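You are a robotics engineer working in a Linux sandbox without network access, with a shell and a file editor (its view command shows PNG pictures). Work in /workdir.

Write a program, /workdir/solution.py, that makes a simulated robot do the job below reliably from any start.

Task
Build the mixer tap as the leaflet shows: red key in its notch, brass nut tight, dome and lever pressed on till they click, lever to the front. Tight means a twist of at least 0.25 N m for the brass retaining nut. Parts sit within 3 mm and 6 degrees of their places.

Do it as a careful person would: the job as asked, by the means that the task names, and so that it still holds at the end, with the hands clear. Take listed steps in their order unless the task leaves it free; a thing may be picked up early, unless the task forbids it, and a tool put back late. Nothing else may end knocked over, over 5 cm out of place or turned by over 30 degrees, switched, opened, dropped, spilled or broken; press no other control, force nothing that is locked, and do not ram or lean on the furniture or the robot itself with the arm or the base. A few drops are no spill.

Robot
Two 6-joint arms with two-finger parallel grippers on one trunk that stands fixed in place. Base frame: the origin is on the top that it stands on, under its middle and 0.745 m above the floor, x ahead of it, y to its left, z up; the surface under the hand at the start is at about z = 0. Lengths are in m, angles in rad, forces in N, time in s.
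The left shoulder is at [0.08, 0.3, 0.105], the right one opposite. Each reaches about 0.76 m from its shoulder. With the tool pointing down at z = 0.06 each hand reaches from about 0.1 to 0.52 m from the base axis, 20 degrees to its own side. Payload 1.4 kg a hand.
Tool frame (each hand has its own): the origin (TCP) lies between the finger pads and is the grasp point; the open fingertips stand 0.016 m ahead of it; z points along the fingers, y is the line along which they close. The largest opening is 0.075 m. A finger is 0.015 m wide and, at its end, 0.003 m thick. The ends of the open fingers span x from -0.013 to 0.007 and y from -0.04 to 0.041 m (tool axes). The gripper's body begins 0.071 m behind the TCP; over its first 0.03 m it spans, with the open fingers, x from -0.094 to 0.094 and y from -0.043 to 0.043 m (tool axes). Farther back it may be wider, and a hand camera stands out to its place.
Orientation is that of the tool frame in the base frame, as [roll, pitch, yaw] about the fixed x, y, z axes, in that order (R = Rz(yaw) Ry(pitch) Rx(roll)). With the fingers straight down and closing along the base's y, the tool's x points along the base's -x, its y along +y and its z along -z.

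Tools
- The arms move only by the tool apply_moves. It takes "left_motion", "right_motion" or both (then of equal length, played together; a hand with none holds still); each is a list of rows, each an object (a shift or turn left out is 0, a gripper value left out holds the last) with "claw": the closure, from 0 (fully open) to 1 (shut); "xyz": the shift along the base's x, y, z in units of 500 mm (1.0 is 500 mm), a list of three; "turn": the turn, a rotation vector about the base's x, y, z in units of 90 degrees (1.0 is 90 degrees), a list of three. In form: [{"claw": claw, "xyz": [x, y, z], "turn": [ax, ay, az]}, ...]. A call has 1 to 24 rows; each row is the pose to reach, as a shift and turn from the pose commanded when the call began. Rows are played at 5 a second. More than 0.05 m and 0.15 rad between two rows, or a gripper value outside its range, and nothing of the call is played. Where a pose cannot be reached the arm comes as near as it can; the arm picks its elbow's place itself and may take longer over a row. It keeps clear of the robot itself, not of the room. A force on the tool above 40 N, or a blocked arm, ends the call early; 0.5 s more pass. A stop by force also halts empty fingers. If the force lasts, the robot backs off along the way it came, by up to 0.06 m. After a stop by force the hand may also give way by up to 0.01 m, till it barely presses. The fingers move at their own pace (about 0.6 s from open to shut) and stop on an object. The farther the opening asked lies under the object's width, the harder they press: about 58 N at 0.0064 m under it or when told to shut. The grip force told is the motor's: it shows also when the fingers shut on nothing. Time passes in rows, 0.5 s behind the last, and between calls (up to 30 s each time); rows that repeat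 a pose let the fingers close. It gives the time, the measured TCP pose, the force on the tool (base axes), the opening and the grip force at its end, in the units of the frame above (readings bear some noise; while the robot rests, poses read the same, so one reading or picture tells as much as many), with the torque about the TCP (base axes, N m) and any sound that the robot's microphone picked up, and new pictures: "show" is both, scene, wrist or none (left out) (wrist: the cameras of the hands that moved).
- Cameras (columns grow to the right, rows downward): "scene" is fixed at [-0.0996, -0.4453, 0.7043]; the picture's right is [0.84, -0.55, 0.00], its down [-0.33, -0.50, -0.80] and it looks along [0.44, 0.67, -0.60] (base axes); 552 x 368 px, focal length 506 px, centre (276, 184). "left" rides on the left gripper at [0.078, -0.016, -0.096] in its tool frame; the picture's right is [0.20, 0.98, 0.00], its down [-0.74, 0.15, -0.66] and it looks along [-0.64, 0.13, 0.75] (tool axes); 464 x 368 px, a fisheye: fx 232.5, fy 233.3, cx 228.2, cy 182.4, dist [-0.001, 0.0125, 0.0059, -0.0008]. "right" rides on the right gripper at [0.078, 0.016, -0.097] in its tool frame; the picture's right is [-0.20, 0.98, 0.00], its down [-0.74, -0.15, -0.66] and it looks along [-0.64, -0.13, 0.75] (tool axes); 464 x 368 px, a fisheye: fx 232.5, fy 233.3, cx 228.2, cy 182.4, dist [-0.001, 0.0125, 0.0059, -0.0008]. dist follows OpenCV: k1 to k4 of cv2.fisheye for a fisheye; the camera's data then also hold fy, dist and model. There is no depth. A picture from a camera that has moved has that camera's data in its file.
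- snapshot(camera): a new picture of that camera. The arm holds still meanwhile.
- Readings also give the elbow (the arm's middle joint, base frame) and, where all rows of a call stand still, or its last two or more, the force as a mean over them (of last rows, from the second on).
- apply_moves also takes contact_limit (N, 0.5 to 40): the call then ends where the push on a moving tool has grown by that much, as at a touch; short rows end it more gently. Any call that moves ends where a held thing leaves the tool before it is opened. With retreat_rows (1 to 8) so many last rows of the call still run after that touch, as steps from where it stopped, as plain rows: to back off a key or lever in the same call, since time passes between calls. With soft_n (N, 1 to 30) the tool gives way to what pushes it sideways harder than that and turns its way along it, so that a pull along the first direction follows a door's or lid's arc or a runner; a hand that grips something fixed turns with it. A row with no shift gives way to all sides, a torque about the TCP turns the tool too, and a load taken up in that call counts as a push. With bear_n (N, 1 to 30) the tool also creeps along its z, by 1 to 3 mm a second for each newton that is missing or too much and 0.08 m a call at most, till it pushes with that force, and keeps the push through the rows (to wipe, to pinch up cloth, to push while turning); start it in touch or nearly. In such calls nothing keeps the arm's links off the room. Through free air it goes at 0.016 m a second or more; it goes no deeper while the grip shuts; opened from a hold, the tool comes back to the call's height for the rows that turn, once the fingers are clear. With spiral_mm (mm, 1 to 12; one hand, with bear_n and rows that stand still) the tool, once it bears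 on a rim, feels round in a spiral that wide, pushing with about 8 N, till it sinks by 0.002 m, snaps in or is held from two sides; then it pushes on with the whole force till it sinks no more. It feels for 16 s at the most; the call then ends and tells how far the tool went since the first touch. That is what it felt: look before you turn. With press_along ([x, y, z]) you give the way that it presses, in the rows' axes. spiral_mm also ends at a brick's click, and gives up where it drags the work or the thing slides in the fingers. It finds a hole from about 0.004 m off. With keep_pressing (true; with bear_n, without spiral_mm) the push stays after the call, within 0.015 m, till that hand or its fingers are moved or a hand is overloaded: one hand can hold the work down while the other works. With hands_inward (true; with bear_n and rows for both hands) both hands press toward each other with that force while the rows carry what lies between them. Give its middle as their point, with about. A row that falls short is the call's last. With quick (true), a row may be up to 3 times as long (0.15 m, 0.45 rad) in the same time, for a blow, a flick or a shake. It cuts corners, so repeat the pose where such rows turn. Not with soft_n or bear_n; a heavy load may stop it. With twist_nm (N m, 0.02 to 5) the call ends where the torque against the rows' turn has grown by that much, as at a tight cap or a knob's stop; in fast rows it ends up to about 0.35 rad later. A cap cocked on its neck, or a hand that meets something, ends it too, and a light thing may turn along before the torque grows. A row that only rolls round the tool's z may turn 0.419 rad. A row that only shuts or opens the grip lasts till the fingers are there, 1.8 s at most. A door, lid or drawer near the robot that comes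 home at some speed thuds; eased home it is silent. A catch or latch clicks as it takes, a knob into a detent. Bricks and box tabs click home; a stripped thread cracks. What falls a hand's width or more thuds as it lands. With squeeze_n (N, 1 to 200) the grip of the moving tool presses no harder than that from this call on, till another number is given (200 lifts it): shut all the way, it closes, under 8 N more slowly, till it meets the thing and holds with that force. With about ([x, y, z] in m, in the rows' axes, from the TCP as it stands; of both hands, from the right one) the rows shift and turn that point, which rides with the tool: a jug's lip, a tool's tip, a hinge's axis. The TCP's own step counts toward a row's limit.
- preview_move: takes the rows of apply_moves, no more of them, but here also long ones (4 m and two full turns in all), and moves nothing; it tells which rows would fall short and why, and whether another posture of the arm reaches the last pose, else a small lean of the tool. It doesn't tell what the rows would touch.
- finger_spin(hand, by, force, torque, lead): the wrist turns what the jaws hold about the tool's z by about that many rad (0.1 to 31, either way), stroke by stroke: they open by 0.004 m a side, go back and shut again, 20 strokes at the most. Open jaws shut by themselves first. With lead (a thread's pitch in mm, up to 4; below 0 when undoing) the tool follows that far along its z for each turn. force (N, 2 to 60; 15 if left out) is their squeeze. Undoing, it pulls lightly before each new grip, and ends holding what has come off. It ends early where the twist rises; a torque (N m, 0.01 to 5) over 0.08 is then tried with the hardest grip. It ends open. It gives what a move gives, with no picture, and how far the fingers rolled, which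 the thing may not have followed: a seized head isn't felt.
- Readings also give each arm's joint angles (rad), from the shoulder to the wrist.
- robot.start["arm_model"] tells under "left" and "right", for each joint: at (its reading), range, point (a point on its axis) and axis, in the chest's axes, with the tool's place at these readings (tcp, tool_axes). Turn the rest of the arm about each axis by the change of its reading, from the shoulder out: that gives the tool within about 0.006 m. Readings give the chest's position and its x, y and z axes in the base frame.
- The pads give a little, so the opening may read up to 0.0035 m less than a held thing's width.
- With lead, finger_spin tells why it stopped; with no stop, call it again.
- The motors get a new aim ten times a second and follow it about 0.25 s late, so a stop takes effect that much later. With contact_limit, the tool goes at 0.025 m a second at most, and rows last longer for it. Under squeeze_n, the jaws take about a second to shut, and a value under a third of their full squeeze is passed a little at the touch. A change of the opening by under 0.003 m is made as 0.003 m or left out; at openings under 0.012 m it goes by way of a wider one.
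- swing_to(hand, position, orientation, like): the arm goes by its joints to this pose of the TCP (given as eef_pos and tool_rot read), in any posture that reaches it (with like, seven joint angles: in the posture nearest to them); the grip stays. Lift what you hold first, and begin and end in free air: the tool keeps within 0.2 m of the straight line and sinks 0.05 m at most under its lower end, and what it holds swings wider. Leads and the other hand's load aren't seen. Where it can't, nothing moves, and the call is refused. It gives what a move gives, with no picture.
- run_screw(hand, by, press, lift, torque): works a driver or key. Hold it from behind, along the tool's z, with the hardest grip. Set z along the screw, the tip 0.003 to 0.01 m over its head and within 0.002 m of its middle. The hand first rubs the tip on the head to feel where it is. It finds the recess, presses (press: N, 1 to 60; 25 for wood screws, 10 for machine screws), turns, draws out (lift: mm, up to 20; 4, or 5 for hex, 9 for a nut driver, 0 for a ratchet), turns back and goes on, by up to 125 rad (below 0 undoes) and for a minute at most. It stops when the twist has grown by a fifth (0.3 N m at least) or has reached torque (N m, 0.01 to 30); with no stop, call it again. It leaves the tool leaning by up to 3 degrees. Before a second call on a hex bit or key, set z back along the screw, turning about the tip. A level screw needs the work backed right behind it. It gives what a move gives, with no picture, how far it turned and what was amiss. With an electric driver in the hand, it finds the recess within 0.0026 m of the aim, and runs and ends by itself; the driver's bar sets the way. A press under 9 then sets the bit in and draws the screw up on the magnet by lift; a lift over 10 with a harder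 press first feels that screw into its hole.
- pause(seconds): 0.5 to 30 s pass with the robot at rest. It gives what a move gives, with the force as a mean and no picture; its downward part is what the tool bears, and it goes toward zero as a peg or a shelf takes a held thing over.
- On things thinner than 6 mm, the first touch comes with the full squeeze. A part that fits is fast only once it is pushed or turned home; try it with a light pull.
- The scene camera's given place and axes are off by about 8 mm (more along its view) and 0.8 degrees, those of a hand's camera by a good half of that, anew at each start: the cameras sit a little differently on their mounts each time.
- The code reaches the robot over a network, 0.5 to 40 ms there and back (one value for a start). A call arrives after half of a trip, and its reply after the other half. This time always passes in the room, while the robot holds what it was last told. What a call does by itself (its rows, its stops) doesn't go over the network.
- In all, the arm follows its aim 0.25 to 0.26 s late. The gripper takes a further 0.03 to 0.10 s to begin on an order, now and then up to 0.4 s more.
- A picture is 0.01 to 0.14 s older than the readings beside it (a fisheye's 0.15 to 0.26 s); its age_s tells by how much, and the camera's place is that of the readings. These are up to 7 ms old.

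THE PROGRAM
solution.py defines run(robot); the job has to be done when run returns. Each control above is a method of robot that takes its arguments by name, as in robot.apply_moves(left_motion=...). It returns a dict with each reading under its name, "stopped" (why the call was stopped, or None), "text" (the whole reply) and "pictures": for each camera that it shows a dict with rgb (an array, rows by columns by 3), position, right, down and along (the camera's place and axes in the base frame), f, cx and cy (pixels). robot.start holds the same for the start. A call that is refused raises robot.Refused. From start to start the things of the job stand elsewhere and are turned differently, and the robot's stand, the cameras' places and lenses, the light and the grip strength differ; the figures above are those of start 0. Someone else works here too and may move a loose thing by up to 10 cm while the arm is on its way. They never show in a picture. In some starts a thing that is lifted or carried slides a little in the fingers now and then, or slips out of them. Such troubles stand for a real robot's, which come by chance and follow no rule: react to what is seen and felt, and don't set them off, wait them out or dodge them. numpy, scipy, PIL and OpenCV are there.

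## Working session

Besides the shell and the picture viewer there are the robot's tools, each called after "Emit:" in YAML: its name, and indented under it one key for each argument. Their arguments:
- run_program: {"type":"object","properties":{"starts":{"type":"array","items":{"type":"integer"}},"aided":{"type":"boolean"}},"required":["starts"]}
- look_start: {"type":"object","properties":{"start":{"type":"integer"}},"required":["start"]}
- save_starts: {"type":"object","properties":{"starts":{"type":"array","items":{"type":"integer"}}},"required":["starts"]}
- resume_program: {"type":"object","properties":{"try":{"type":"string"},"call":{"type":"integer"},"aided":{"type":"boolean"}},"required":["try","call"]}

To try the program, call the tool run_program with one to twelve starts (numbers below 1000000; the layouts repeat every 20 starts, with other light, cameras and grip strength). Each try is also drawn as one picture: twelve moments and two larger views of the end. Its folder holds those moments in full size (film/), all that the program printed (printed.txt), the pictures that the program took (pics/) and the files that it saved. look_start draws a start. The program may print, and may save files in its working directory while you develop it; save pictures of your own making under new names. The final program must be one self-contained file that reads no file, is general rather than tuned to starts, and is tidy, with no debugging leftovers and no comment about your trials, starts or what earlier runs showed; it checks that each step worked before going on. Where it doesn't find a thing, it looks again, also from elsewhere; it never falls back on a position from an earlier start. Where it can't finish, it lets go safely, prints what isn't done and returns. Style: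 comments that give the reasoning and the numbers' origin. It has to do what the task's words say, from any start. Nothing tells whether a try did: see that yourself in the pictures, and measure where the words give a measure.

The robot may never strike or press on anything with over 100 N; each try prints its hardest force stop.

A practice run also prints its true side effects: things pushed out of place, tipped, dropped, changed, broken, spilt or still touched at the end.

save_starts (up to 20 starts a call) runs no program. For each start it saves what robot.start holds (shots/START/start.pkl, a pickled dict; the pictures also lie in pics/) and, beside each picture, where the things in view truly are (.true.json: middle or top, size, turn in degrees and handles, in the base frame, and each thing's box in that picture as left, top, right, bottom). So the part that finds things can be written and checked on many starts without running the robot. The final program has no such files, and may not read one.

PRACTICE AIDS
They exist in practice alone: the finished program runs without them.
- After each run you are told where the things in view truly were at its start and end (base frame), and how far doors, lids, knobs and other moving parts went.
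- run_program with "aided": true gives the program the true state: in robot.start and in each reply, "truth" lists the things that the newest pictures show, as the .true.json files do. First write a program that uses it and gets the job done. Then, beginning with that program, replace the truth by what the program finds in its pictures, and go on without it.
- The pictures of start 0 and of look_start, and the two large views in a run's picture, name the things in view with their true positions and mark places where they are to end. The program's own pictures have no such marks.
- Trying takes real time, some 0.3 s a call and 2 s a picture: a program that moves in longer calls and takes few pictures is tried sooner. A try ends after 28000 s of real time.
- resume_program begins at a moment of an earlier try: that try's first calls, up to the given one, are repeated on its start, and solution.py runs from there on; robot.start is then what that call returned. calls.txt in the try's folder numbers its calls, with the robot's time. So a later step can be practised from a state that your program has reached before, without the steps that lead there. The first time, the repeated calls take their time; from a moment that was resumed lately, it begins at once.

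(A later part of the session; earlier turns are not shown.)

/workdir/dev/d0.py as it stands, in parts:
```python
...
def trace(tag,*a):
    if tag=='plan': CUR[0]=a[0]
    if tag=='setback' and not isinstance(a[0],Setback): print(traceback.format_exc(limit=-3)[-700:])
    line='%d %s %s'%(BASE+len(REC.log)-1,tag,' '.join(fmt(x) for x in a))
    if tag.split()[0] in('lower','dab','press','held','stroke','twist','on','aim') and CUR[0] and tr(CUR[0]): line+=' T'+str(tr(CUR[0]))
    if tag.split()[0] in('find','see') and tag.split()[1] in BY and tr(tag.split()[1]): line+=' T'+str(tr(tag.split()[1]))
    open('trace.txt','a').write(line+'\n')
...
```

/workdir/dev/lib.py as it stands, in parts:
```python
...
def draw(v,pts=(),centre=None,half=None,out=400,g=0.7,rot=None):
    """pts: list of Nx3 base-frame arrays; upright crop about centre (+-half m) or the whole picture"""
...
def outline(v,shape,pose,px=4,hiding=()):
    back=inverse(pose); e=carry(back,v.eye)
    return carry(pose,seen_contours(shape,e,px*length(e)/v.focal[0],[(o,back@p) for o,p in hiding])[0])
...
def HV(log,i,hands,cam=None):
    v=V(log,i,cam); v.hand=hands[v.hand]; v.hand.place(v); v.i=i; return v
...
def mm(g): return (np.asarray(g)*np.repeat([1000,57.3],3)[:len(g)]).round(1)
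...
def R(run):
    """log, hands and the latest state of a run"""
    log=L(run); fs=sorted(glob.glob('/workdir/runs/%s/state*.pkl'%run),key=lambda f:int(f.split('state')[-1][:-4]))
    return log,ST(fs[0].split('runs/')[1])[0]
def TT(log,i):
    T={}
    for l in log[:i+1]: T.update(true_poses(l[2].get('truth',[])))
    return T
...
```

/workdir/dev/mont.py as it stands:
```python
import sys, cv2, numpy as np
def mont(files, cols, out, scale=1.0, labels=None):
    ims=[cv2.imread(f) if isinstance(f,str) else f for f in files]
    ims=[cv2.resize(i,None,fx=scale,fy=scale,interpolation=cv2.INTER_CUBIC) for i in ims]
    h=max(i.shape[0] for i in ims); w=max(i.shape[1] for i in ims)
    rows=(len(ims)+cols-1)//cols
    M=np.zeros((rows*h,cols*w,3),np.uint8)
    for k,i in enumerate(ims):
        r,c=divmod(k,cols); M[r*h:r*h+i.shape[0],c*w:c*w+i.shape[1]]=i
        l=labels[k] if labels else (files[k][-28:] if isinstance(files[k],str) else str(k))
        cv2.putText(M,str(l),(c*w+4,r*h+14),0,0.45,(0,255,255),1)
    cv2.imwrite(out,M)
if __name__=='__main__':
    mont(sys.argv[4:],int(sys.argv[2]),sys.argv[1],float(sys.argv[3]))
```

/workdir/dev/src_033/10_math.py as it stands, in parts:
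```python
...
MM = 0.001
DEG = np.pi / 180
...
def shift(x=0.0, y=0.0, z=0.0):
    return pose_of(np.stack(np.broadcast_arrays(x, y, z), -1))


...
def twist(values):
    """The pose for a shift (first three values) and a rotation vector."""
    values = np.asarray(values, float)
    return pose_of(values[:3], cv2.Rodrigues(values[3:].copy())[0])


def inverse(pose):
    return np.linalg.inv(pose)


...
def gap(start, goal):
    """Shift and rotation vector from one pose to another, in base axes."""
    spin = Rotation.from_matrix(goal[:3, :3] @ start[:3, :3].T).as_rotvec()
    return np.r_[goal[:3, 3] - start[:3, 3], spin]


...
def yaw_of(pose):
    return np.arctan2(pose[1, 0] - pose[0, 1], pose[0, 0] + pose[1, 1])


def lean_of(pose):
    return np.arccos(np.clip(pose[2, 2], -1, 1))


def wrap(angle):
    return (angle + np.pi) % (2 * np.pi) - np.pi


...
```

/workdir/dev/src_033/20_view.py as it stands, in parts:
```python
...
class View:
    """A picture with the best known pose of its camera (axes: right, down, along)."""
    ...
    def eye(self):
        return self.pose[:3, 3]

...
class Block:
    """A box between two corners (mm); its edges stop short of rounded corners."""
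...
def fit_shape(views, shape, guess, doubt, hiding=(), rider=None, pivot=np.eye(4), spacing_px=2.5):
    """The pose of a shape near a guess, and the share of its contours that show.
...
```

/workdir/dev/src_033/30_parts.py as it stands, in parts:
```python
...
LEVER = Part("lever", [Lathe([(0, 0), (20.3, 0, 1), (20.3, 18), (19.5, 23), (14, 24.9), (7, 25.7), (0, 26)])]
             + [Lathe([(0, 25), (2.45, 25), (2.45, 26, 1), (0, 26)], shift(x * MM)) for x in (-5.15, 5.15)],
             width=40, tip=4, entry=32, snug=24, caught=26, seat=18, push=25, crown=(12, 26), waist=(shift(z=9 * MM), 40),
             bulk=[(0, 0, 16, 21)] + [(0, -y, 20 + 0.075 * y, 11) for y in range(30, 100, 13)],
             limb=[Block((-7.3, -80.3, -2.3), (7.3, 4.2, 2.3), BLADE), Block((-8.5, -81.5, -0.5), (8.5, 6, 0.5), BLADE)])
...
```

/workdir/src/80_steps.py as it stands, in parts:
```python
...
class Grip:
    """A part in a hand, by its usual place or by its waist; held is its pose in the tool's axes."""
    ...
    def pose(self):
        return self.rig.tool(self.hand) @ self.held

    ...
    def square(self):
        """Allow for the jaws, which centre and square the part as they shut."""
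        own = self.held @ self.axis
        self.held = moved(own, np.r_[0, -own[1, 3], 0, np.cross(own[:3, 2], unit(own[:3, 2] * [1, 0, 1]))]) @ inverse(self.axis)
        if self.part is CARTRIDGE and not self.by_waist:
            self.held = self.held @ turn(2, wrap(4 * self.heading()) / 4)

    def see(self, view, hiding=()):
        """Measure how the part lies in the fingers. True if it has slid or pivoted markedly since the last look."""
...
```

View /workdir/viz/lv1.png

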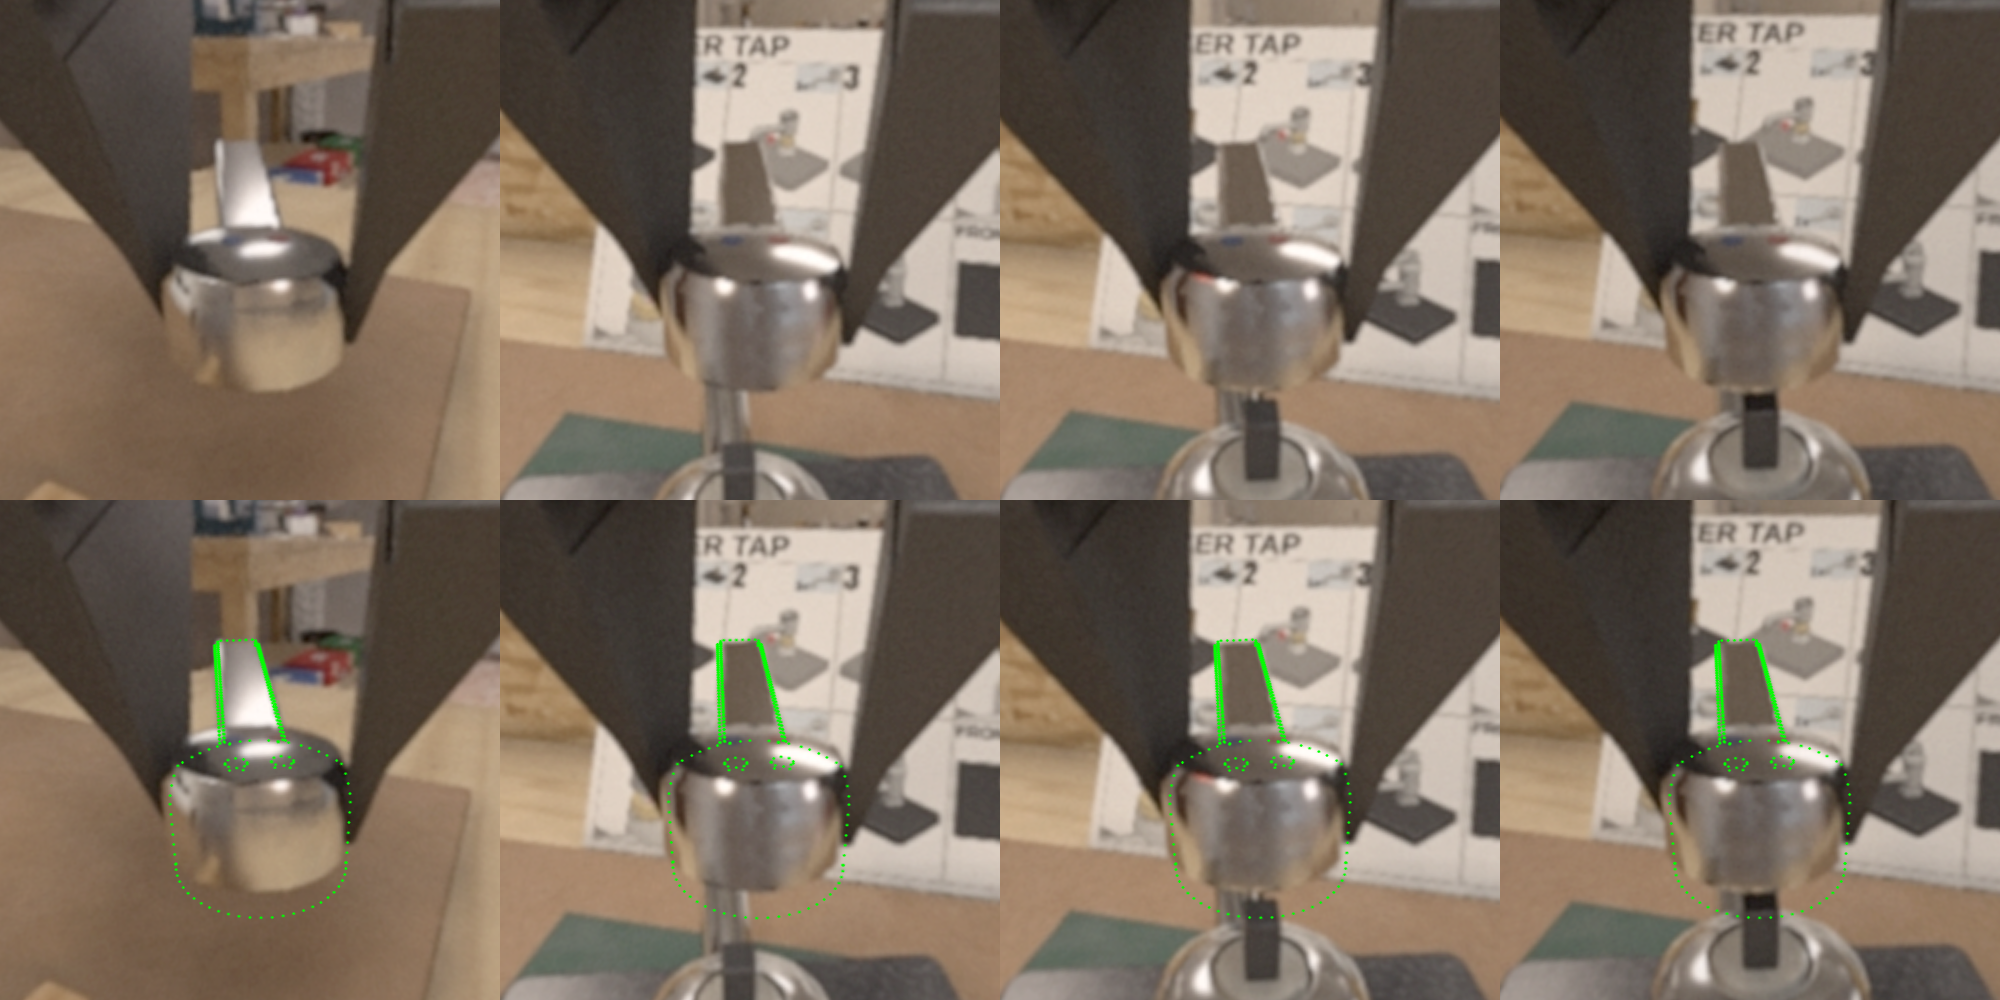

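```bash
cd /workdir; cat > dev/lvset.py <<'EOF'
"""collect lever views with truth: loose close looks, held looks, on-tap looks"""
exec(open('/workdir/dev/lib.py').read())
import os,re
out=[]
for d in sorted(glob.glob('/workdir/runs/03[1245]_start*')+glob.glob('/workdir/runs/027_start*')):
    run=d.split('/')[-1]
    if not os.path.exists(d+'/log.pkl') or not os.path.exists(d+'/trace.txt') or not glob.glob(d+'/state*.pkl'): continue
    try: log,hands=R(run)
    except Exception as e: print(run,e); continue
    cur=None; ev=[]
    for l in open(d+'/trace.txt'):
        w=l.split()
        if len(w)<3 or not w[0].isdigit(): continue
        if w[1]=='plan': cur=w[2]
        if w[1]=='held' and cur=='lever': ev.append((int(w[0]),'held'))
        if w[1]=='see' and w[2]=='lever': ev.append((int(w[0]),'loose'))
        if w[1]=='on' and w[3]=='lever': ev.append((int(w[0]),'tap'))
    n=0
    for i,kind in ev:
        if i>=len(log) or not log[i][2].get('pictures'): continue
        t=[t for t in log[i][2].get('truth',[]) if t['name']=='tap lever']
        if not t: continue
        side=[k for k in log[i][2]['pictures'] if k!='scene'][0]
        v=HV(log,i,hands,side); T=TT(log,i)
        out.append(dict(run=run,i=i,kind=kind,view=dict(v.__dict__,hand=side,tones=None),true=T['lever'],tilt=t[0]['tilt'],tap=T['tap'],raw=t[0])); n+=1
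    print(run,n,flush=True)
pickle.dump(out,open('/workdir/dev/cache/lvset.pkl','wb'))
EOF
OMP_NUM_THREADS=1 python3 dev/lvset.py | tr '\n' ';'; ls -la dev/cache/lvset.pkl; cat src/40_calib.py | sed -n 1,100p
```

```text
027_start0 0;027_start1 13;027_start11 8;027_start12 13;027_start18 13;027_start19 0;027_start3 8;027_start5 13;027_start6 0;027_start7 0;027_start8 5;027_start9 13;031_start21 13;031_start22 13;031_start23 8;031_start24 13;031_start25 13;031_start26 8;031_start27 0;031_start28 15;031_start29 17;031_start30 8;031_start31 9;032_start36 8;032_start37 17;032_start38 17;032_start39 4;032_start40 22;032_start43 28;034_start44 13;034_start46 8;034_start47 14;034_start48 13;034_start49 13;035_start44 17;035_start45 19;035_start49 66;035_start50 9;035_start51 8;035_start53 18;-rw-r--r-- 1 agent agent 425075163 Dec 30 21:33 dev/cache/lvset.pkl


# ---------------------------------------------------------------- the hands' true places
# The motors' readings are off by about a degree a joint and the cameras sit
# up to a centimetre from their given places. Both are measured from pictures.

# Edges of one finger as its camera sees them (mm, tool axes, y from the pad
# outward), each with the number of points to match.
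FINGER_EDGES = [((-12, 0, 4.6), (-43.5, 0, -40.5), 24), ((-12, 0, 4.6), (-4.9, 0, 12.4), 2),
                ((-4.9, 0, 12.4), (8.3, 0.3, 16), 2), ((8.3, 0.3, 16), (7.8, 6.2, -14.8), 10),
                ((7.8, 6.2, -14.8), (8.8, 17.9, -45.5), 20), ((5.6, 0, 9.5), (11.4, 0, -50.5), 14)]
# The finger's end and its root as convex pieces, and the rail it runs on.
FINGER_PIECES = [[(8, 0, 16), (-5, 0, 12.5), (-12, 0, 4.6), (-26, 0, -15), (8, 6.2, -15), (8, 0, -15)],
                 [(-26, 0, -15), (8, 6.2, -15), (8, 0, -15), (-64, 0, -70), (13, 0, -72), (13, 30, -72), (9, 26, -60)]]
RAIL = list(itertools.product((-70, 20), (-62, 62), (-66, -140)))


def both_fingers(points, opening):
    return np.vstack([points + [0, opening / 2, 0], points * [1, -1, 1] - [0, opening / 2, 0]])


def pairs_between(corners, count):
    """Points on all lines between the corners (mm) of a convex piece."""
    part = np.linspace(0, 1, count)[:, None]
    return np.vstack([a + part * (b - a) for a, b in itertools.combinations(np.array(corners) * MM, 2)])


class Hand:
    """What is known of one arm: where its tool and camera truly are for a reading."""

    def __init__(self, side, start):
        self.side = side
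        first_axis = np.array(start["arm_model"][side]["point"][0]) + start["chest position"]
        self.foot = np.array([first_axis[0], first_axis[1], start["chest position"][2] - SHOULDER[2]])
        self.mount = inverse(self.reading(start)) @ View(start["pictures"][side]).pose
        self.offsets, self.give, self.base = np.zeros(6), np.zeros(6), np.eye(4)
        self.effort = np.zeros(6)       # joint torques with which it presses on something
        self.failures = []              # tool poses at which it has had a setback

    def reading(self, reply):
        rotation = Rotation.from_euler("xyz", reply[self.side + "_tool_rot"]).as_matrix()
        return pose_of(reply[self.side + "_eef_pos"], rotation)

    def joint_error(self, joints):
        """True minus read angles: fixed offsets, and flex under the arm's weight and effort."""
        return self.offsets + self.give * (weight_torques(joints) - self.effort)

    def true_links(self, joints):
        return [self.base @ frame for frame in links(self.foot, joints + self.joint_error(joints))]

    def true_tool(self, reading):
        return self.true_links(joints_for(self.foot, reading))[-1]

    def joints_to_reach(self, tool):
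        """The joint readings at which the tool truly has this pose."""
        joints = joints_for(self.foot, inverse(self.base) @ tool)
        return joints - self.joint_error(joints - self.offsets)

    def place(self, view):
        """Give a picture of this hand's camera its pose, and mask the fingers in it."""
        view.tool = self.true_tool(view.reading)
        view.pose = view.tool @ self.mount
        pieces = [pairs_between(RAIL, 12)]
        for piece in FINGER_PIECES:
            pieces += np.split(both_fingers(pairs_between(piece, 6), view.opening), 2)
        covered = np.zeros_like(view.in_frame)
        for piece in pieces:
            outline = cv2.convexHull(np.rint(view.project(carry(view.tool, piece))).astype(np.int32))
            cv2.fillConvexPoly(covered, outline, 1)
        view.clear = view.in_frame * (1 - cv2.dilate(covered, np.ones((5, 5), np.uint8)))

    def find_mount(self, views):
        """Shift the camera on its mount till the fingers' edges lie where the views show them."""
        points, directions = [], []
        for first, last, count in FINGER_EDGES:
            first, last = np.array(first) * MM, np.array(last) * MM
            points.append(first + (np.arange(count)[:, None] + 0.5) / count * (last - first))
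            directions.append(np.tile(unit(last - first), (count, 1)))
        points, directions = np.vstack(points), np.vstack(directions)
        for view in views:
            self.place(view)
        doubt = 6 * MM
        x, support = fit_contours(
            views, lambda view, x: (both_fingers(points, view.opening), both_fingers(directions, 0)),
            lambda view, x, places: carry(view.tool, places - x * doubt), 3, whole_frame=True)
        self.mount = shift(*x * doubt) @ self.mount
        for view in views:
            self.place(view)
        return np.concatenate(support).mean()


def features_of(view):
    """Rays (camera axes) and descriptors of the picture's distinctive spots."""
    grey = (255 * (view.tones[..., 0] / 255) ** 0.6).astype(np.uint8)
    grey = cv2.createCLAHE(2.0, (6, 6)).apply(grey)
    mask = cv2.erode(view.clear, np.ones((9, 9), np.uint8))
    spots, descriptors = cv2.SIFT_create(700, contrastThreshold=0.012).detectAndCompute(grey, mask)
    if len(spots) < 2:
        return np.zeros((2, 3)), np.zeros((2, 128))
    # OpenCV's SIFT works on a doubled picture and reports 0.25 px too much.
```

```bash
cd /workdir; cat > dev/lv2.py <<'EOF'
exec(open('/workdir/dev/lib.py').read())
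D=pickle.load(open('/workdir/dev/cache/lvset.pkl','rb'))
def mk(e):
    v=View(dict(rgb=e['view']['rgb'],f=1,cx=0,cy=0,right=[1,0,0],down=[0,1,0],along=[0,0,1],position=[0,0,0])); t=v.tones; v.__dict__.update(e['view']); v.tones=t; return v
if __name__=='__main__':
    run=sys.argv[1]; a,b=int(sys.argv[2]),int(sys.argv[3]); ims=[]
    for e in D:
        if e['run']==run and a<=e['i']<=b:
            v=mk(e); T=e['true']; c=(T@shift(0,-.03,.015))[:3,3]
            P,s=fit_shape([v],LEVER.shape,T,[1.5*MM]*3+[1*DEG]*3)
            print(e['i'],e['kind'],mm(gap(np.eye(4),inverse(T)@P)),round(s,2))
            ims+=[draw(v,[],c,0.06,out=500),draw(v,[outline(v,LEVER.shape,T)],c,0.06,out=500),draw(v,[outline(v,LEVER.shape,P)],c,0.06,out=500)]
    cv2.imwrite('/workdir/viz/lv2.png',np.vstack([np.hstack(ims[k::3]) for k in range(3)]))
EOF
OMP_NUM_THREADS=1 python3 dev/lv2.py 035_start49 443 452
```

```text
443 loose [-1.8 -0.   1.3 -1.4 -0.8 -0.8] 0.44
445 loose [-1.1  0.4 -2.1  1.1 -0.6 -1.3] 0.44
448 loose [-0.1 -0.6  0.1  0.8 -0.6 -0.5] 0.45
452 held [ 0.7 -2.   1.1 -0.8  0.3  0.1] 0.55
```

View /workdir/viz/lv2.png

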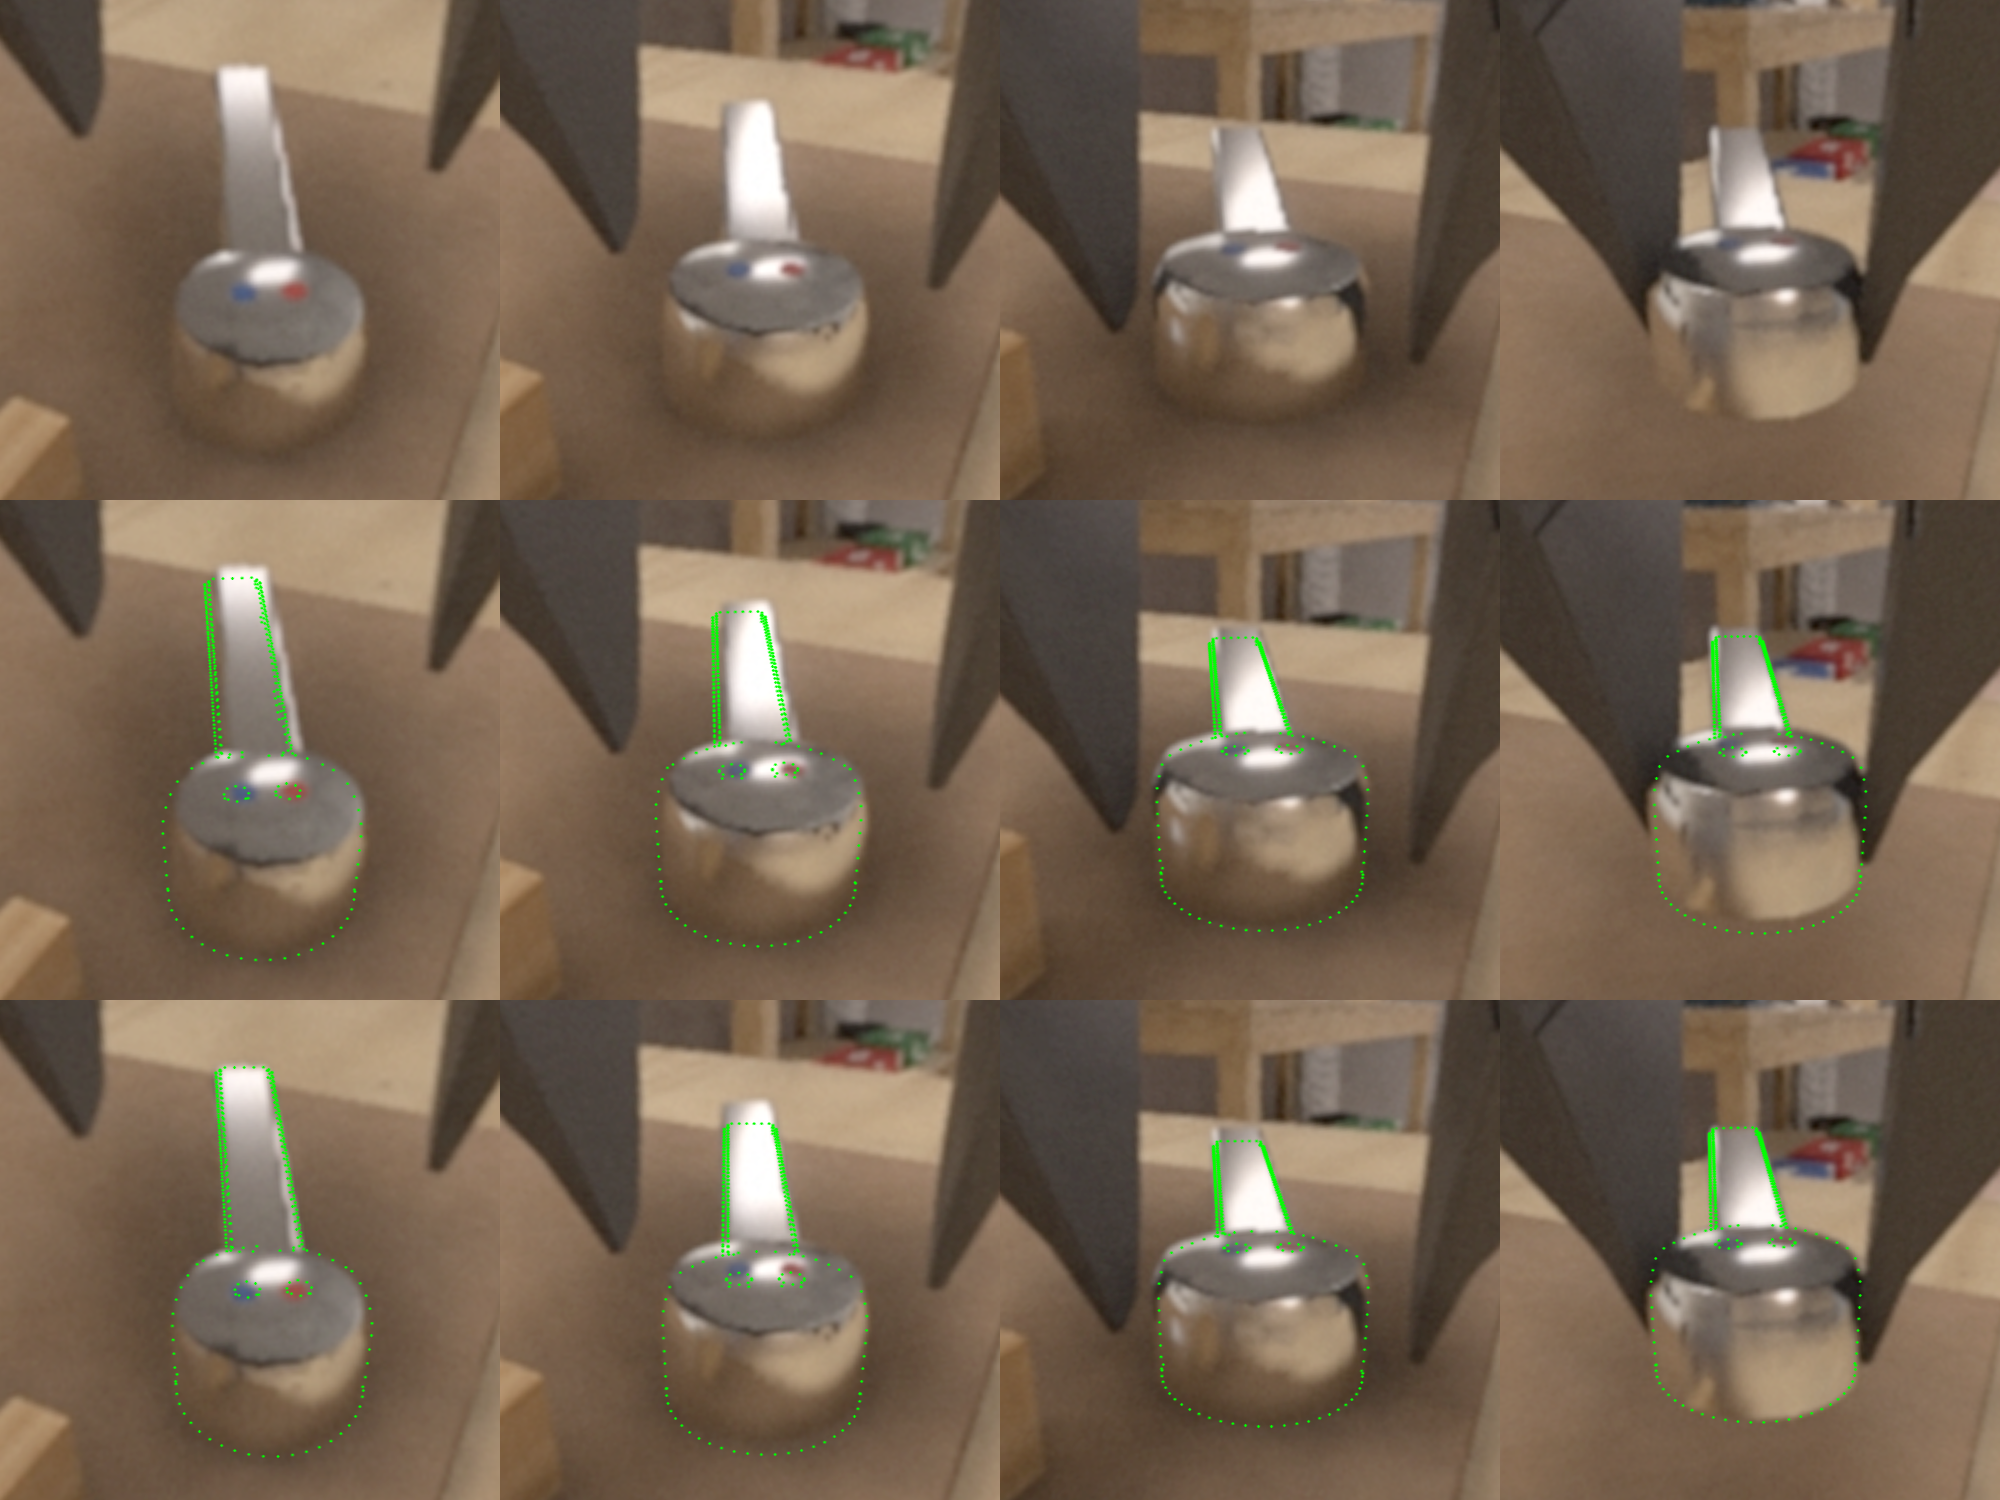

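```bash
cd /workdir; cat > dev/lv3.py <<'EOF'
"""replay pick sequences of the lever with variants"""
__name__='x'
exec(open('/workdir/dev/lv2.py').read())
def trace(*a): pass
seqs=[]
for k,e in enumerate(D):
    if [x['kind'] for x in D[k:k+4]]==['loose']*3+['held'] and len({x['run'] for x in D[k:k+4]})==1 and e['tilt']<=1:
        j=k+4
        while j<len(D) and D[j]['kind']=='held' and D[j]['run']==e['run'] and j<k+7 and D[j]['i']-D[j-1]['i']<9: j+=1
        seqs.append(D[k:j])
for s in seqs:
    for e in s: e['v']=mk(e)
class FR:
    def holds(s,*a): return True
    def tool(s,h): return s.t
def replay(s,rng):
    P=s[0]['true']@twist(rng.normal(size=6)*[1.5*MM,1.5*MM,1*MM,0,0,1.5*DEG]); vs=[]
    for e,doubt in zip(s,(4*MM,2*MM,1.5*MM)):
        vs.append(e['v']); P,sup=fit_shape(vs[-2:],LEVER.shape,P,[doubt,doubt,ZD*doubt,0,0,2.5*DEG])
    errs=[np.r_[gap(np.eye(4),inverse(s[2]['true'])@P),sup]]
    rig=FR(); rig.t=s[2]['v'].tool
    g=Grip(rig,None,LEVER,inverse(rig.t)@P); g.square()
    for e in s[3:]:
        rig.t=e['v'].tool; box=[]
        globals()['trace']=lambda tag,a,b: box.append(b)
        try: g.see(e['v'])
        except Setback: pass
        T=e['true']@shift(0,-.0405,.0158); Q=g.pose()@shift(0,-.0405,.0158)
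        # truth gives the middle of the box; tilt's size only
        errs.append(np.r_[gap(np.eye(4),inverse(T)@Q)[:3],lean_of(Q)-e['tilt']*DEG,0,wrap(yaw_of(Q)-yaw_of(T)),box[0]])
    return errs
ZD=0.7
def bench(tag,show=False):
    rng=np.random.default_rng(1); A,B,C=[],[],[]
    for s in seqs:
        r=replay(s,rng); A.append(r[0]); B.append(r[1]); C.append(r[-1])
        if show: print(s[0]['run'],s[0]['i'],*[str(mm(x[:6]))+'%.2f'%x[6] for x in (r[0],r[-1])])
    for n,X in (('loose',A),('lifted',B),('last',C)):
        X=np.array(X); m=np.median(X,0); d=np.abs(X-m)
        print(tag,n,'median',mm(m[:6]),'rms',mm(np.sqrt((d**2).mean(0))[:6]),'max',mm(d.max(0)[:6]),'sup',np.percentile(X[:,6],[0,10,50]).round(2),flush=True)
EOF
cat > dev/lv4.py <<'EOF'
exec(open('/workdir/dev/lv3.py').read())
print(len(seqs))
which=sys.argv[1]
real=Block.contours
if which=='a':
    bench('now',True)
else:
    for f in (2.5,4):
        def thin(self,eye,spacing):
            p,d=real(self,eye,spacing)
            if self not in LEVER.limb: return p,d
            keep=(np.abs(d[:,1])<0.5)|(np.diff(np.floor(np.arange(len(p)+1)/f))>0)
            return p[keep],d[keep]
        Block.contours=thin
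        bench('thin%g'%f,f==2.5)
EOF
export OMP_NUM_THREADS=1; (time python3 dev/lv4.py a > viz/a.txt) 2>&1 | grep real & python3 dev/lv4.py b > viz/b.txt; wait; cat viz/a.txt; cat viz/b.txt
```

```text
real	4m7.477s
63
027_start1 380 [-0.   2.6  0.6  0.   0.  -0. ]0.53 [ 1.4  0.6  1.1 -0.4  0.   0.7]0.52
027_start1 408 [ 1.4 -2.9 -5.6  0.   0.  -1.6]0.37 [-1.2 -1.3 -0.4  2.5  0.  -1.8]0.59
027_start11 393 [-2.3  3.  -0.1  0.   0.  -0.2]0.46 [-0.9  0.6 -2.9 -1.9  0.   0.4]0.56
027_start12 403 [ 0.9  5.8 -0.1  0.   0.  -0.1]0.44 [ 2.6  4.2 -2.4  1.2  0.   1.7]0.52
027_start12 433 [ 2.3 -2.5 -5.7  0.   0.  -0. ]0.48 [-1.2 -2.  -1.1 -0.5  0.  -0.8]0.63
027_start18 35 [-0.4  7.3 -1.7  0.   0.   0.3]0.51 [ 1.9  5.3 -3.3  0.3  0.   1.3]0.50
027_start18 481 [0.1 4.  0.6 0.  0.  0.5]0.41 [ 2.6  0.5 -0.9 -2.   0.   4.2]0.56
027_start3 466 [ 1.   2.8  1.9  0.   0.  -0.3]0.49 [ 1.5  3.5 -1.5  0.8  0.  -0.5]0.55
027_start5 382 [-0.4  4.3 -0.5  0.   0.   0.2]0.44 [ 2.   2.2 -5.  -1.1  0.   1. ]0.54
027_start5 418 [ 3.9 -0.1 -1.7  0.   0.   1.2]0.53 [ 2.8  1.  -0.7  2.   0.   3.3]0.50
027_start8 40 [-0.1  4.5 -0.7  0.   0.   0.2]0.45 [ 1.3  2.6 -0.7 -0.7  0.   1. ]0.47
027_start9 406 [0.9 2.2 0.2 0.  0.  0.8]0.49 [ 0.3  2.1 -1.8 -0.3  0.   1.2]0.50
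027_start9 431 [-0.5 -2.2 -1.   0.   0.  -1.6]0.44 [-2.4 -2.9 -1.9 -0.6  0.  -0.7]0.66
031_start21 367 [-0.3  2.5 -0.2  0.   0.  -0.5]0.51 [ 0.8 -0.   0.4  0.2  0.  -0.7]0.60
031_start21 392 [ 0.8 -4.9 -4.1  0.   0.   0.1]0.36 [-0.5 -3.2  2.4 -2.   0.   0.2]0.55
031_start22 376 [ 1.8  4.1 -2.1  0.   0.   0.2]0.45 [ 2.2  3.4 -2.   0.7  0.   1.5]0.56
031_start22 401 [-2.4 -1.3  0.6  0.   0.   0.5]0.60 [ 0.8 -0.5  0.6 -0.5  0.   0.4]0.61
031_start23 396 [0.5 5.3 1.  0.  0.  0.2]0.42 [-0.2  2.6 -0.1 -0.4  0.  -0.9]0.52
031_start24 530 [-0.5 -0.6  1.4  0.   0.   0.8]0.49 [0.3 0.9 2.2 0.6 0.  0.7]0.58
031_start24 557 [-1.9 -0.7  0.6  0.   0.  -0.2]0.49 [-1.  -2.7 -0.1 -0.4  0.  -0.8]0.57
031_start25 455 [-1.   5.1  1.1  0.   0.  -0. ]0.42 [-1.   5.  -1.4 -0.9  0.  -0.8]0.40
031_start25 483 [ 1.8  1.6 -1.5  0.   0.   0.3]0.53 [ 1.  -0.3 -0.8 -0.2  0.   1.3]0.64
031_start26 602 [0.6 4.2 1.6 0.  0.  1.3]0.44 [ 1.8  2.9 -0.4 -0.1  0.   0.3]0.45
031_start28 430 [-0.7  1.7  0.4  0.   0.  -0.5]0.54 [-0.5  1.8 -0.7  0.2  0.   0.1]0.60
031_start28 460 [-0.8  1.3 -0.4  0.   0.   0.8]0.31 [ 2.   2.3 -0.5 -0.2  0.   1.3]0.33
031_start29 345 [ 1.   6.1 -2.3  0.   0.   0.6]0.43 [ 1.7  7.5 -4.  -0.2  0.   0.9]0.57
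031_start29 455 [-1.  -1.8  0.3  0.   0.  -0. ]0.50 [-1.4 -3.3 -3.7 -1.1  0.  -0.3]0.58
031_start30 382 [-0.6 -1.5 -0.7  0.   0.  -0.8]0.52 [-1.9 -1.2  1.4 -0.5  0.   0.4]0.76
031_start31 389 [ 0.3  4.7  0.1  0.   0.  -1.2]0.46 [ 0.3  4.  -1.2  0.5  0.   0.2]0.61
032_start36 581 [ 0.5  0.4  1.   0.   0.  -1.3]0.45 [-0.6  1.9  0.7 -0.1  0.  -1.5]0.52
032_start37 727 [-0.1  2.8 -1.8  0.   0.   0.5]0.47 [ 0.2  2.4 -6.2  5.   0.   0.9]0.52
032_start37 800 [-0.1  0.3 -0.5  0.   0.  -0. ]0.49 [ 0.8  1.3 -2.2  1.1  0.   0.9]0.51
032_start37 831 [-0.4 -3.  -1.7  0.   0.  -0.5]0.45 [ 0.1 -0.4 -1.2 -2.7  0.  -2. ]0.53
032_start38 1168 [ 1.6  2.  -0.9  0.   0.  -0.2]0.41 [-1.5  5.2  3.9  3.2  0.  -0.5]0.58
032_start39 490 [-1.2  6.1  1.   0.   0.  -1.4]0.47 [-5.2  9.2  0.1 -0.8  0.  -1.5]0.44
032_start40 713 [ 0.5  1.7  1.4  0.   0.  -0.5]0.50 [-0.   2.2  1.6 -0.9  0.  -0.1]0.53
032_start40 879 [-2.1  1.8 -2.6  0.   0.  -0.2]0.52 [-0.7  1.9  0.3 -0.2  0.  -0.7]0.51
032_start43 503 [ 1.8  4.7  0.5  0.   0.  -0.2]0.39 [ 1.   5.6 -1.   0.5  0.  -0.5]0.47
032_start43 569 [-1.   2.3 -1.3  0.   0.  -0.7]0.41 [-0.8  3.7 -3.5 -0.5  0.  -1.8]0.49
032_start43 627 [-0.9  1.5 -1.5  0.   0.  -0.5]0.42 [-0.3  4.  -1.3 -0.9  0.  -1. ]0.48
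032_start43 699 [-0.7  2.6 -1.8  0.   0.  -0.7]0.40 [-0.1  4.5 -2.2 -1.4  0.  -1.2]0.50
034_start44 447 [ 0.2  3.5 -2.7  0.   0.   1. ]0.50 [ 1.4  2.9 -2.9  2.6  0.   1.8]0.58
034_start44 475 [-1.1  0.6  1.2  0.   0.  -0.9]0.62 [-3.  -2.2 -2.3  1.   0.  -1.4]0.70
034_start46 497 [2.  2.3 1.1 0.  0.  0.4]0.43 [ 1.1  2.  -0.1 -0.5  0.  -0.9]0.54
034_start47 35 [0.1 1.1 0.2 0.  0.  0.4]0.47 [ 1.9  0.5 -0.7 -0.9  0.   0.7]0.52
034_start47 508 [ 1.2 -4.7 -2.7  0.   0.  -0.3]0.43 [-0.   1.   2.6 -0.5  0.  -0.1]0.50
034_start48 44 [ 0.5  5.  -0.4  0.   0.   0.5]0.53 [ 0.5  2.8 -0.4 -0.6  0.   1. ]0.51
034_start48 397 [ 3.2  2.3 -0.9  0.   0.   1. ]0.34 [ 2.  -2.3  0.7 -0.6  0.  -0.1]0.39
034_start49 362 [ 0.4  4.3 -1.2  0.   0.   0.5]0.46 [ 1.3  4.  -3.3  3.6  0.   1.5]0.52
034_start49 393 [ 0.1 -0.2 -2.7  0.   0.  -1.1]0.44 [ -3.2  -2.8 -10.8  -5.5   0.   -0.7]0.42
035_start44 586 [ 1.2  4.1 -4.4  0.   0.   0.4]0.39 [-0.3  1.4  2.2 -1.8  0.   0.8]0.58
035_start44 613 [-1.7  1.6  2.   0.   0.  -0.7]0.50 [-1.3 -3.9 -3.2 -2.2  0.  -1.6]0.62
035_start45 615 [-1.   4.7  1.2  0.   0.  -0.2]0.41 [-2.3 10.4  1.4 -1.   0.  -0.7]0.45
035_start45 711 [ 2.4  4.2 -0.8  0.   0.  -0.1]0.39 [ 3.   3.9  1.4 -1.   0.   2.6]0.45
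035_start49 414 [ 0.6  4.9 -1.9  0.   0.   0.8]0.41 [ 0.9  2.9 -1.   1.2  0.   0.5]0.57
035_start49 443 [-1.6 -2.9 -4.5  0.   0.  -0.9]0.36 [-1.6 -3.9 -4.9  1.5  0.   0.6]0.47
035_start49 700 [ 0.1 -0.2  0.5  0.   0.  -1.2]0.38 [-2.9 -2.  -8.1  4.4  0.  -1.7]0.46
035_start49 836 [  5.7 -14.7  -8.7   0.    0.   -2. ]0.17 [  4.1 -12.9   2.5  -0.4   0.   -1.2]0.35
035_start49 1020 [-0.1  0.1  1.2  0.   0.  -0.4]0.51 [-2.   1.5 -7.1 -0.1  0.  -0.6]0.41
035_start50 687 [-0.2 -1.7 -0.6  0.   0.  -0.6]0.47 [-0.2 -2.7  1.8 -0.1  0.   0.5]0.66
035_start51 606 [ 0.1  0.1  2.6  0.   0.  -1.1]0.43 [-1.2  1.4 -0.1 -1.5  0.  -2.2]0.52
035_start53 435 [ 0.9  0.4  1.5  0.   0.  -0.3]0.36 [ 0.6  0.2  1.7  0.4  0.  -0.2]0.46
035_start53 536 [-0.1  1.1  1.5  0.   0.   0.1]0.45 [ 0.5  1.   2.2  0.4  0.  -0. ]0.45
now loose median [ 0.1  1.8 -0.4  0.   0.  -0.1] rms [1.4 3.5 2.1 0.  0.  0.7] max [ 5.6 16.5  8.3  0.   0.   1.9] sup [0.17 0.37 0.45]
now lifted median [ 0.   2.  -0.2 -0.1  0.   0.2] rms [1.6 3.2 2.  1.6 0.  1.2] max [ 5.7 14.5  6.   5.2  0.   3.8] sup [0.28 0.42 0.52]
now last median [ 0.2  1.5 -0.7 -0.4  0.  -0. ] rms [1.7 3.5 2.7 1.7 0.  1.3] max [ 5.4 14.4 10.1  5.4  0.   4.3] sup [0.33 0.45 0.52]
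63
027_start1 380 [ 0.1  2.5  0.7  0.   0.  -0.2]0.50 [ 1.4  0.8  0.8 -0.5  0.   0.6]0.48
027_start1 408 [ 1.8 -2.8 -1.3  0.   0.  -0.3]0.39 [-0.4 -3.5  1.3 -0.1  0.  -0.3]0.51
027_start11 393 [-2.4  3.   1.3  0.   0.  -0.2]0.39 [-0.8  2.7 -2.2 -2.9  0.   0.2]0.51
027_start12 403 [ 0.7  3.7  1.4  0.   0.  -0. ]0.45 [ 2.5  3.1 -0.3 -0.6  0.   1.4]0.51
027_start12 433 [ 0.8  1.3 -2.1  0.   0.  -0.1]0.42 [-1.1 -2.  -1.2 -0.4  0.  -0.7]0.60
027_start18 35 [-1.1  3.6  0.7  0.   0.   0.4]0.48 [ 1.8  3.9 -2.7  0.6  0.   1.5]0.50
027_start18 481 [ 0.7  2.  -0.6  0.   0.   1.2]0.36 [ 2.7  1.2 -0.9 -2.5  0.   4.8]0.50
027_start3 466 [ 1.2  2.4  2.2  0.   0.  -0.4]0.46 [ 1.1  0.8  0.3  0.3  0.  -0.5]0.53
027_start5 382 [-0.4  1.9  1.5  0.   0.  -0.4]0.43 [ 1.3  1.3 -2.6 -0.5  0.   0. ]0.47
027_start5 418 [ 3.8  0.2 -1.5  0.   0.   1.1]0.49 [ 2.7  1.3 -0.5  2.2  0.   3.3]0.46
027_start8 40 [-0.2  3.3  0.5  0.   0.  -0.3]0.43 [ 1.3  2.2 -0.7 -0.9  0.   1.1]0.49
027_start9 406 [0.7 1.5 0.8 0.  0.  0.9]0.47 [ 0.2  1.8 -1.7 -0.3  0.   1.3]0.50
027_start9 431 [-0.1 -1.8 -0.8  0.   0.  -1.9]0.41 [-2.5 -2.6 -2.  -0.4  0.  -0.8]0.62
031_start21 367 [-0.2  2.3  0.   0.   0.  -0.5]0.50 [ 0.9  0.1  0.4  0.5  0.  -0.7]0.57
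031_start21 392 [ 1.7 -3.  -0.7  0.   0.   0.1]0.42 [-0.5 -3.6  2.2 -2.   0.   0. ]0.52
031_start22 376 [ 1.2  2.4 -0.2  0.   0.   0.3]0.44 [ 2.1  2.8 -1.6  0.9  0.   1.5]0.54
031_start22 401 [-2.3 -1.1  0.7  0.   0.   0.4]0.53 [ 0.8 -0.7  0.5 -0.6  0.   0.5]0.59
031_start23 396 [ 0.5  4.5  1.7  0.   0.  -0.3]0.42 [-0.2  2.5  0.  -0.4  0.  -1. ]0.50
031_start24 530 [-0.9 -0.6  1.5  0.   0.   1.1]0.46 [0.1 1.  2.4 0.3 0.  0.7]0.56
031_start24 557 [-1.7 -0.4  0.8  0.   0.  -0.3]0.46 [-0.5 -2.7  1.   1.2  0.  -0.3]0.58
031_start25 455 [ 0.   5.1  1.   0.   0.  -0.9]0.40 [-1.   5.8 -1.8 -1.4  0.  -0.6]0.42
031_start25 483 [ 1.6  1.9 -1.3  0.   0.   0.4]0.48 [ 1.  -1.2 -0.8 -0.5  0.   1.3]0.58
031_start26 602 [0.3 4.1 1.6 0.  0.  1.5]0.41 [ 1.   1.9  0.2 -0.1  0.   1. ]0.48
031_start28 430 [-0.6  1.6  0.5  0.   0.  -0.5]0.53 [-0.4  1.3 -0.4  0.2  0.  -0. ]0.53
031_start28 460 [-1.9  1.2 -0.5  0.   0.   0.3]0.34 [0.6 1.5 0.6 0.8 0.  0.8]0.36
031_start29 345 [0.3 2.3 0.8 0.  0.  0. ]0.42 [ 1.4  3.5  0.  -1.   0.   1. ]0.46
031_start29 455 [-0.8 -1.5  0.5  0.   0.  -0.1]0.47 [-1.3 -3.  -3.2 -0.8  0.  -0.1]0.54
031_start30 382 [-0.6 -1.1 -0.4  0.   0.  -0.8]0.49 [-1.9 -1.5  1.2 -0.4  0.   0.3]0.72
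031_start31 389 [ 0.4  4.2  0.5  0.   0.  -1.4]0.42 [-0.   3.9 -0.2  2.2  0.  -0.9]0.56
032_start36 581 [ 0.4  0.4  0.8  0.   0.  -1.2]0.41 [-0.7  1.9  0.8 -0.1  0.  -1.5]0.49
032_start37 727 [-0.4  1.7 -0.6  0.   0.   0.7]0.46 [ 0.1  1.5 -5.5  5.1  0.   1. ]0.45
032_start37 800 [-0.2  0.1 -0.4  0.   0.   0. ]0.46 [ 0.7  1.1 -1.8  0.8  0.   0.9]0.48
032_start37 831 [-0.3 -2.2 -1.1  0.   0.  -0.4]0.41 [ 0.6  0.6  0.1 -2.1  0.  -1.8]0.48
032_start38 1168 [ 1.5  2.2 -1.2  0.   0.  -0.1]0.38 [-1.1  4.1  3.1  2.5  0.  -0. ]0.51
032_start39 490 [-1.2  6.1  1.   0.   0.  -1.4]0.45 [-6.   9.2 -0.  -0.3  0.  -2.2]0.44
032_start40 713 [ 0.5  1.8  1.3  0.   0.  -0.5]0.48 [ 0.1  2.9  1.3 -0.6  0.  -0.3]0.46
032_start40 879 [-2.   0.5 -1.8  0.   0.  -0.5]0.53 [-0.7  1.9  0.4 -0.4  0.  -0.8]0.51
032_start43 503 [ 1.6  3.5  1.1  0.   0.  -0.1]0.36 [ 0.9  5.  -0.8  0.4  0.  -0.5]0.48
032_start43 569 [-1.   2.1 -1.2  0.   0.  -0.6]0.39 [ 0.   3.2 -1.8 -1.2  0.  -1. ]0.45
032_start43 627 [-0.9  1.5 -1.5  0.   0.  -0.5]0.40 [-0.3  4.1 -1.3 -0.8  0.  -1. ]0.44
032_start43 699 [-0.6  2.  -1.4  0.   0.  -0.7]0.38 [-0.1  4.4 -2.1 -1.3  0.  -1.1]0.47
034_start44 447 [-0.3  1.5 -1.   0.   0.   1. ]0.49 [ 1.   2.3 -2.   2.2  0.   1.5]0.55
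034_start44 475 [-1.2 -0.1  0.7  0.   0.  -0.9]0.54 [-0.6 -1.8  1.4  1.6  0.   0.7]0.62
034_start46 497 [ 1.6  1.3  2.4  0.   0.  -0.2]0.39 [ 0.2  0.1  0.8 -0.7  0.   0.1]0.54
034_start47 35 [-0.1  1.   0.4  0.   0.   0.5]0.46 [ 1.7  0.5 -0.5 -1.2  0.   0.7]0.48
034_start47 508 [ 0.5 -3.1 -2.1  0.   0.  -0. ]0.38 [ 2.7 -1.  -0.7  0.8  0.   2.4]0.44
034_start48 44 [0.5 3.  1.5 0.  0.  0.1]0.50 [ 0.5  1.2  0.  -1.3  0.   1.2]0.49
034_start48 397 [ 3.3  2.2 -1.1  0.   0.   1.4]0.31 [ 1.9 -1.5  0.7  0.1  0.   0.4]0.38
034_start49 362 [ 0.7  2.9  0.2  0.   0.  -0. ]0.43 [ 0.4  2.7 -0.8  1.5  0.   0.4]0.51
034_start49 393 [ 0.1 -1.1 -0.5  0.   0.  -0.8]0.40 [-1.5 -4.2 -4.2 -2.3  0.  -0.1]0.42
035_start44 586 [-1.2 -0.9  1.6  0.   0.   0.5]0.44 [-0.8  0.8  2.8 -1.3  0.   1.3]0.50
035_start44 613 [-1.7  1.   1.5  0.   0.  -0.8]0.47 [-0.  -2.9  0.2 -0.4  0.  -0.8]0.54
035_start45 615 [-0.9  4.3  1.2  0.   0.  -0.3]0.40 [ 0.2  3.6  3.1 -1.2  0.  -0.1]0.45
035_start45 711 [0.  2.1 0.9 0.  0.  2.3]0.37 [3.5 4.1 1.2 0.2 0.  3.9]0.43
035_start49 414 [-0.5  0.7  1.4  0.   0.   0.7]0.40 [ 0.9  1.6 -0.6  2.   0.   0.7]0.53
035_start49 443 [-1.3 -1.4 -0.2  0.   0.  -1. ]0.32 [-0.8 -1.9 -2.6  1.6  0.   0.2]0.46
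035_start49 700 [ 0.1  1.   1.2  0.   0.  -1.1]0.35 [-1.  -3.3 -1.6  1.9  0.   0.1]0.47
035_start49 836 [ 0.5 -1.5  3.   0.   0.   0.7]0.43 [ 2.2 -3.3  1.5 -1.6  0.   1.6]0.43
035_start49 1020 [-0.1  0.2  1.2  0.   0.  -0.5]0.44 [ -0.2   5.9 -35.5  31.9   0.   -0.1]0.44
035_start50 687 [-0.1 -1.4 -0.4  0.   0.  -0.7]0.44 [-0.2 -2.8  1.8 -0.2  0.   0.4]0.64
035_start51 606 [ 0.5  0.   2.6  0.   0.  -1.4]0.43 [-1.1  1.4 -0.2 -1.5  0.  -2.4]0.51
035_start53 435 [ 1.   0.4  1.5  0.   0.  -0.4]0.38 [ 0.5  0.2  1.8  0.4  0.  -0.3]0.47
035_start53 536 [-0.1  1.1  1.4  0.   0.   0. ]0.46 [1.5 0.6 3.  1.3 0.  0.9]0.45
thin2.5 loose median [-0.1  1.5  0.7  0.   0.  -0.2] rms [1.2 2.  1.3 0.  0.  0.8] max [3.8 4.6 2.8 0.  0.  2.5] sup [0.31 0.37 0.43]
thin2.5 lifted median [ 0.1  1.5  0.7 -0.   0.   0.2] rms [1.5 2.4 1.9 1.4 0.  1.3] max [6.1 7.7 6.2 5.1 0.  3.9] sup [0.34 0.41 0.48]
thin2.5 last median [ 0.2  1.3 -0.2 -0.3  0.   0.2] rms [1.5 2.7 4.8 4.3 0.  1.3] max [ 6.2  7.8 35.4 32.2  0.   4.6] sup [0.36 0.44 0.5 ]
thin4 loose median [-0.1  1.4  0.6  0.   0.  -0.3] rms [1.2 1.9 1.2 0.  0.  0.8] max [3.8 4.9 2.4 0.  0.  2.6] sup [0.31 0.37 0.42]
thin4 lifted median [-0.1  1.4  0.9 -0.   0.   0.3] rms [1.5 2.3 1.9 1.4 0.  1.2] max [5.8 7.5 5.7 5.1 0.  3.8] sup [0.31 0.4  0.46]
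thin4 last median [0.2 1.1 0.1 0.  0.  0.2] rms [1.4 2.6 4.7 4.2 0.  1.2] max [ 6.1  7.9 35.6 31.8  0.   4.5] sup [0.34 0.41 0.48]
```

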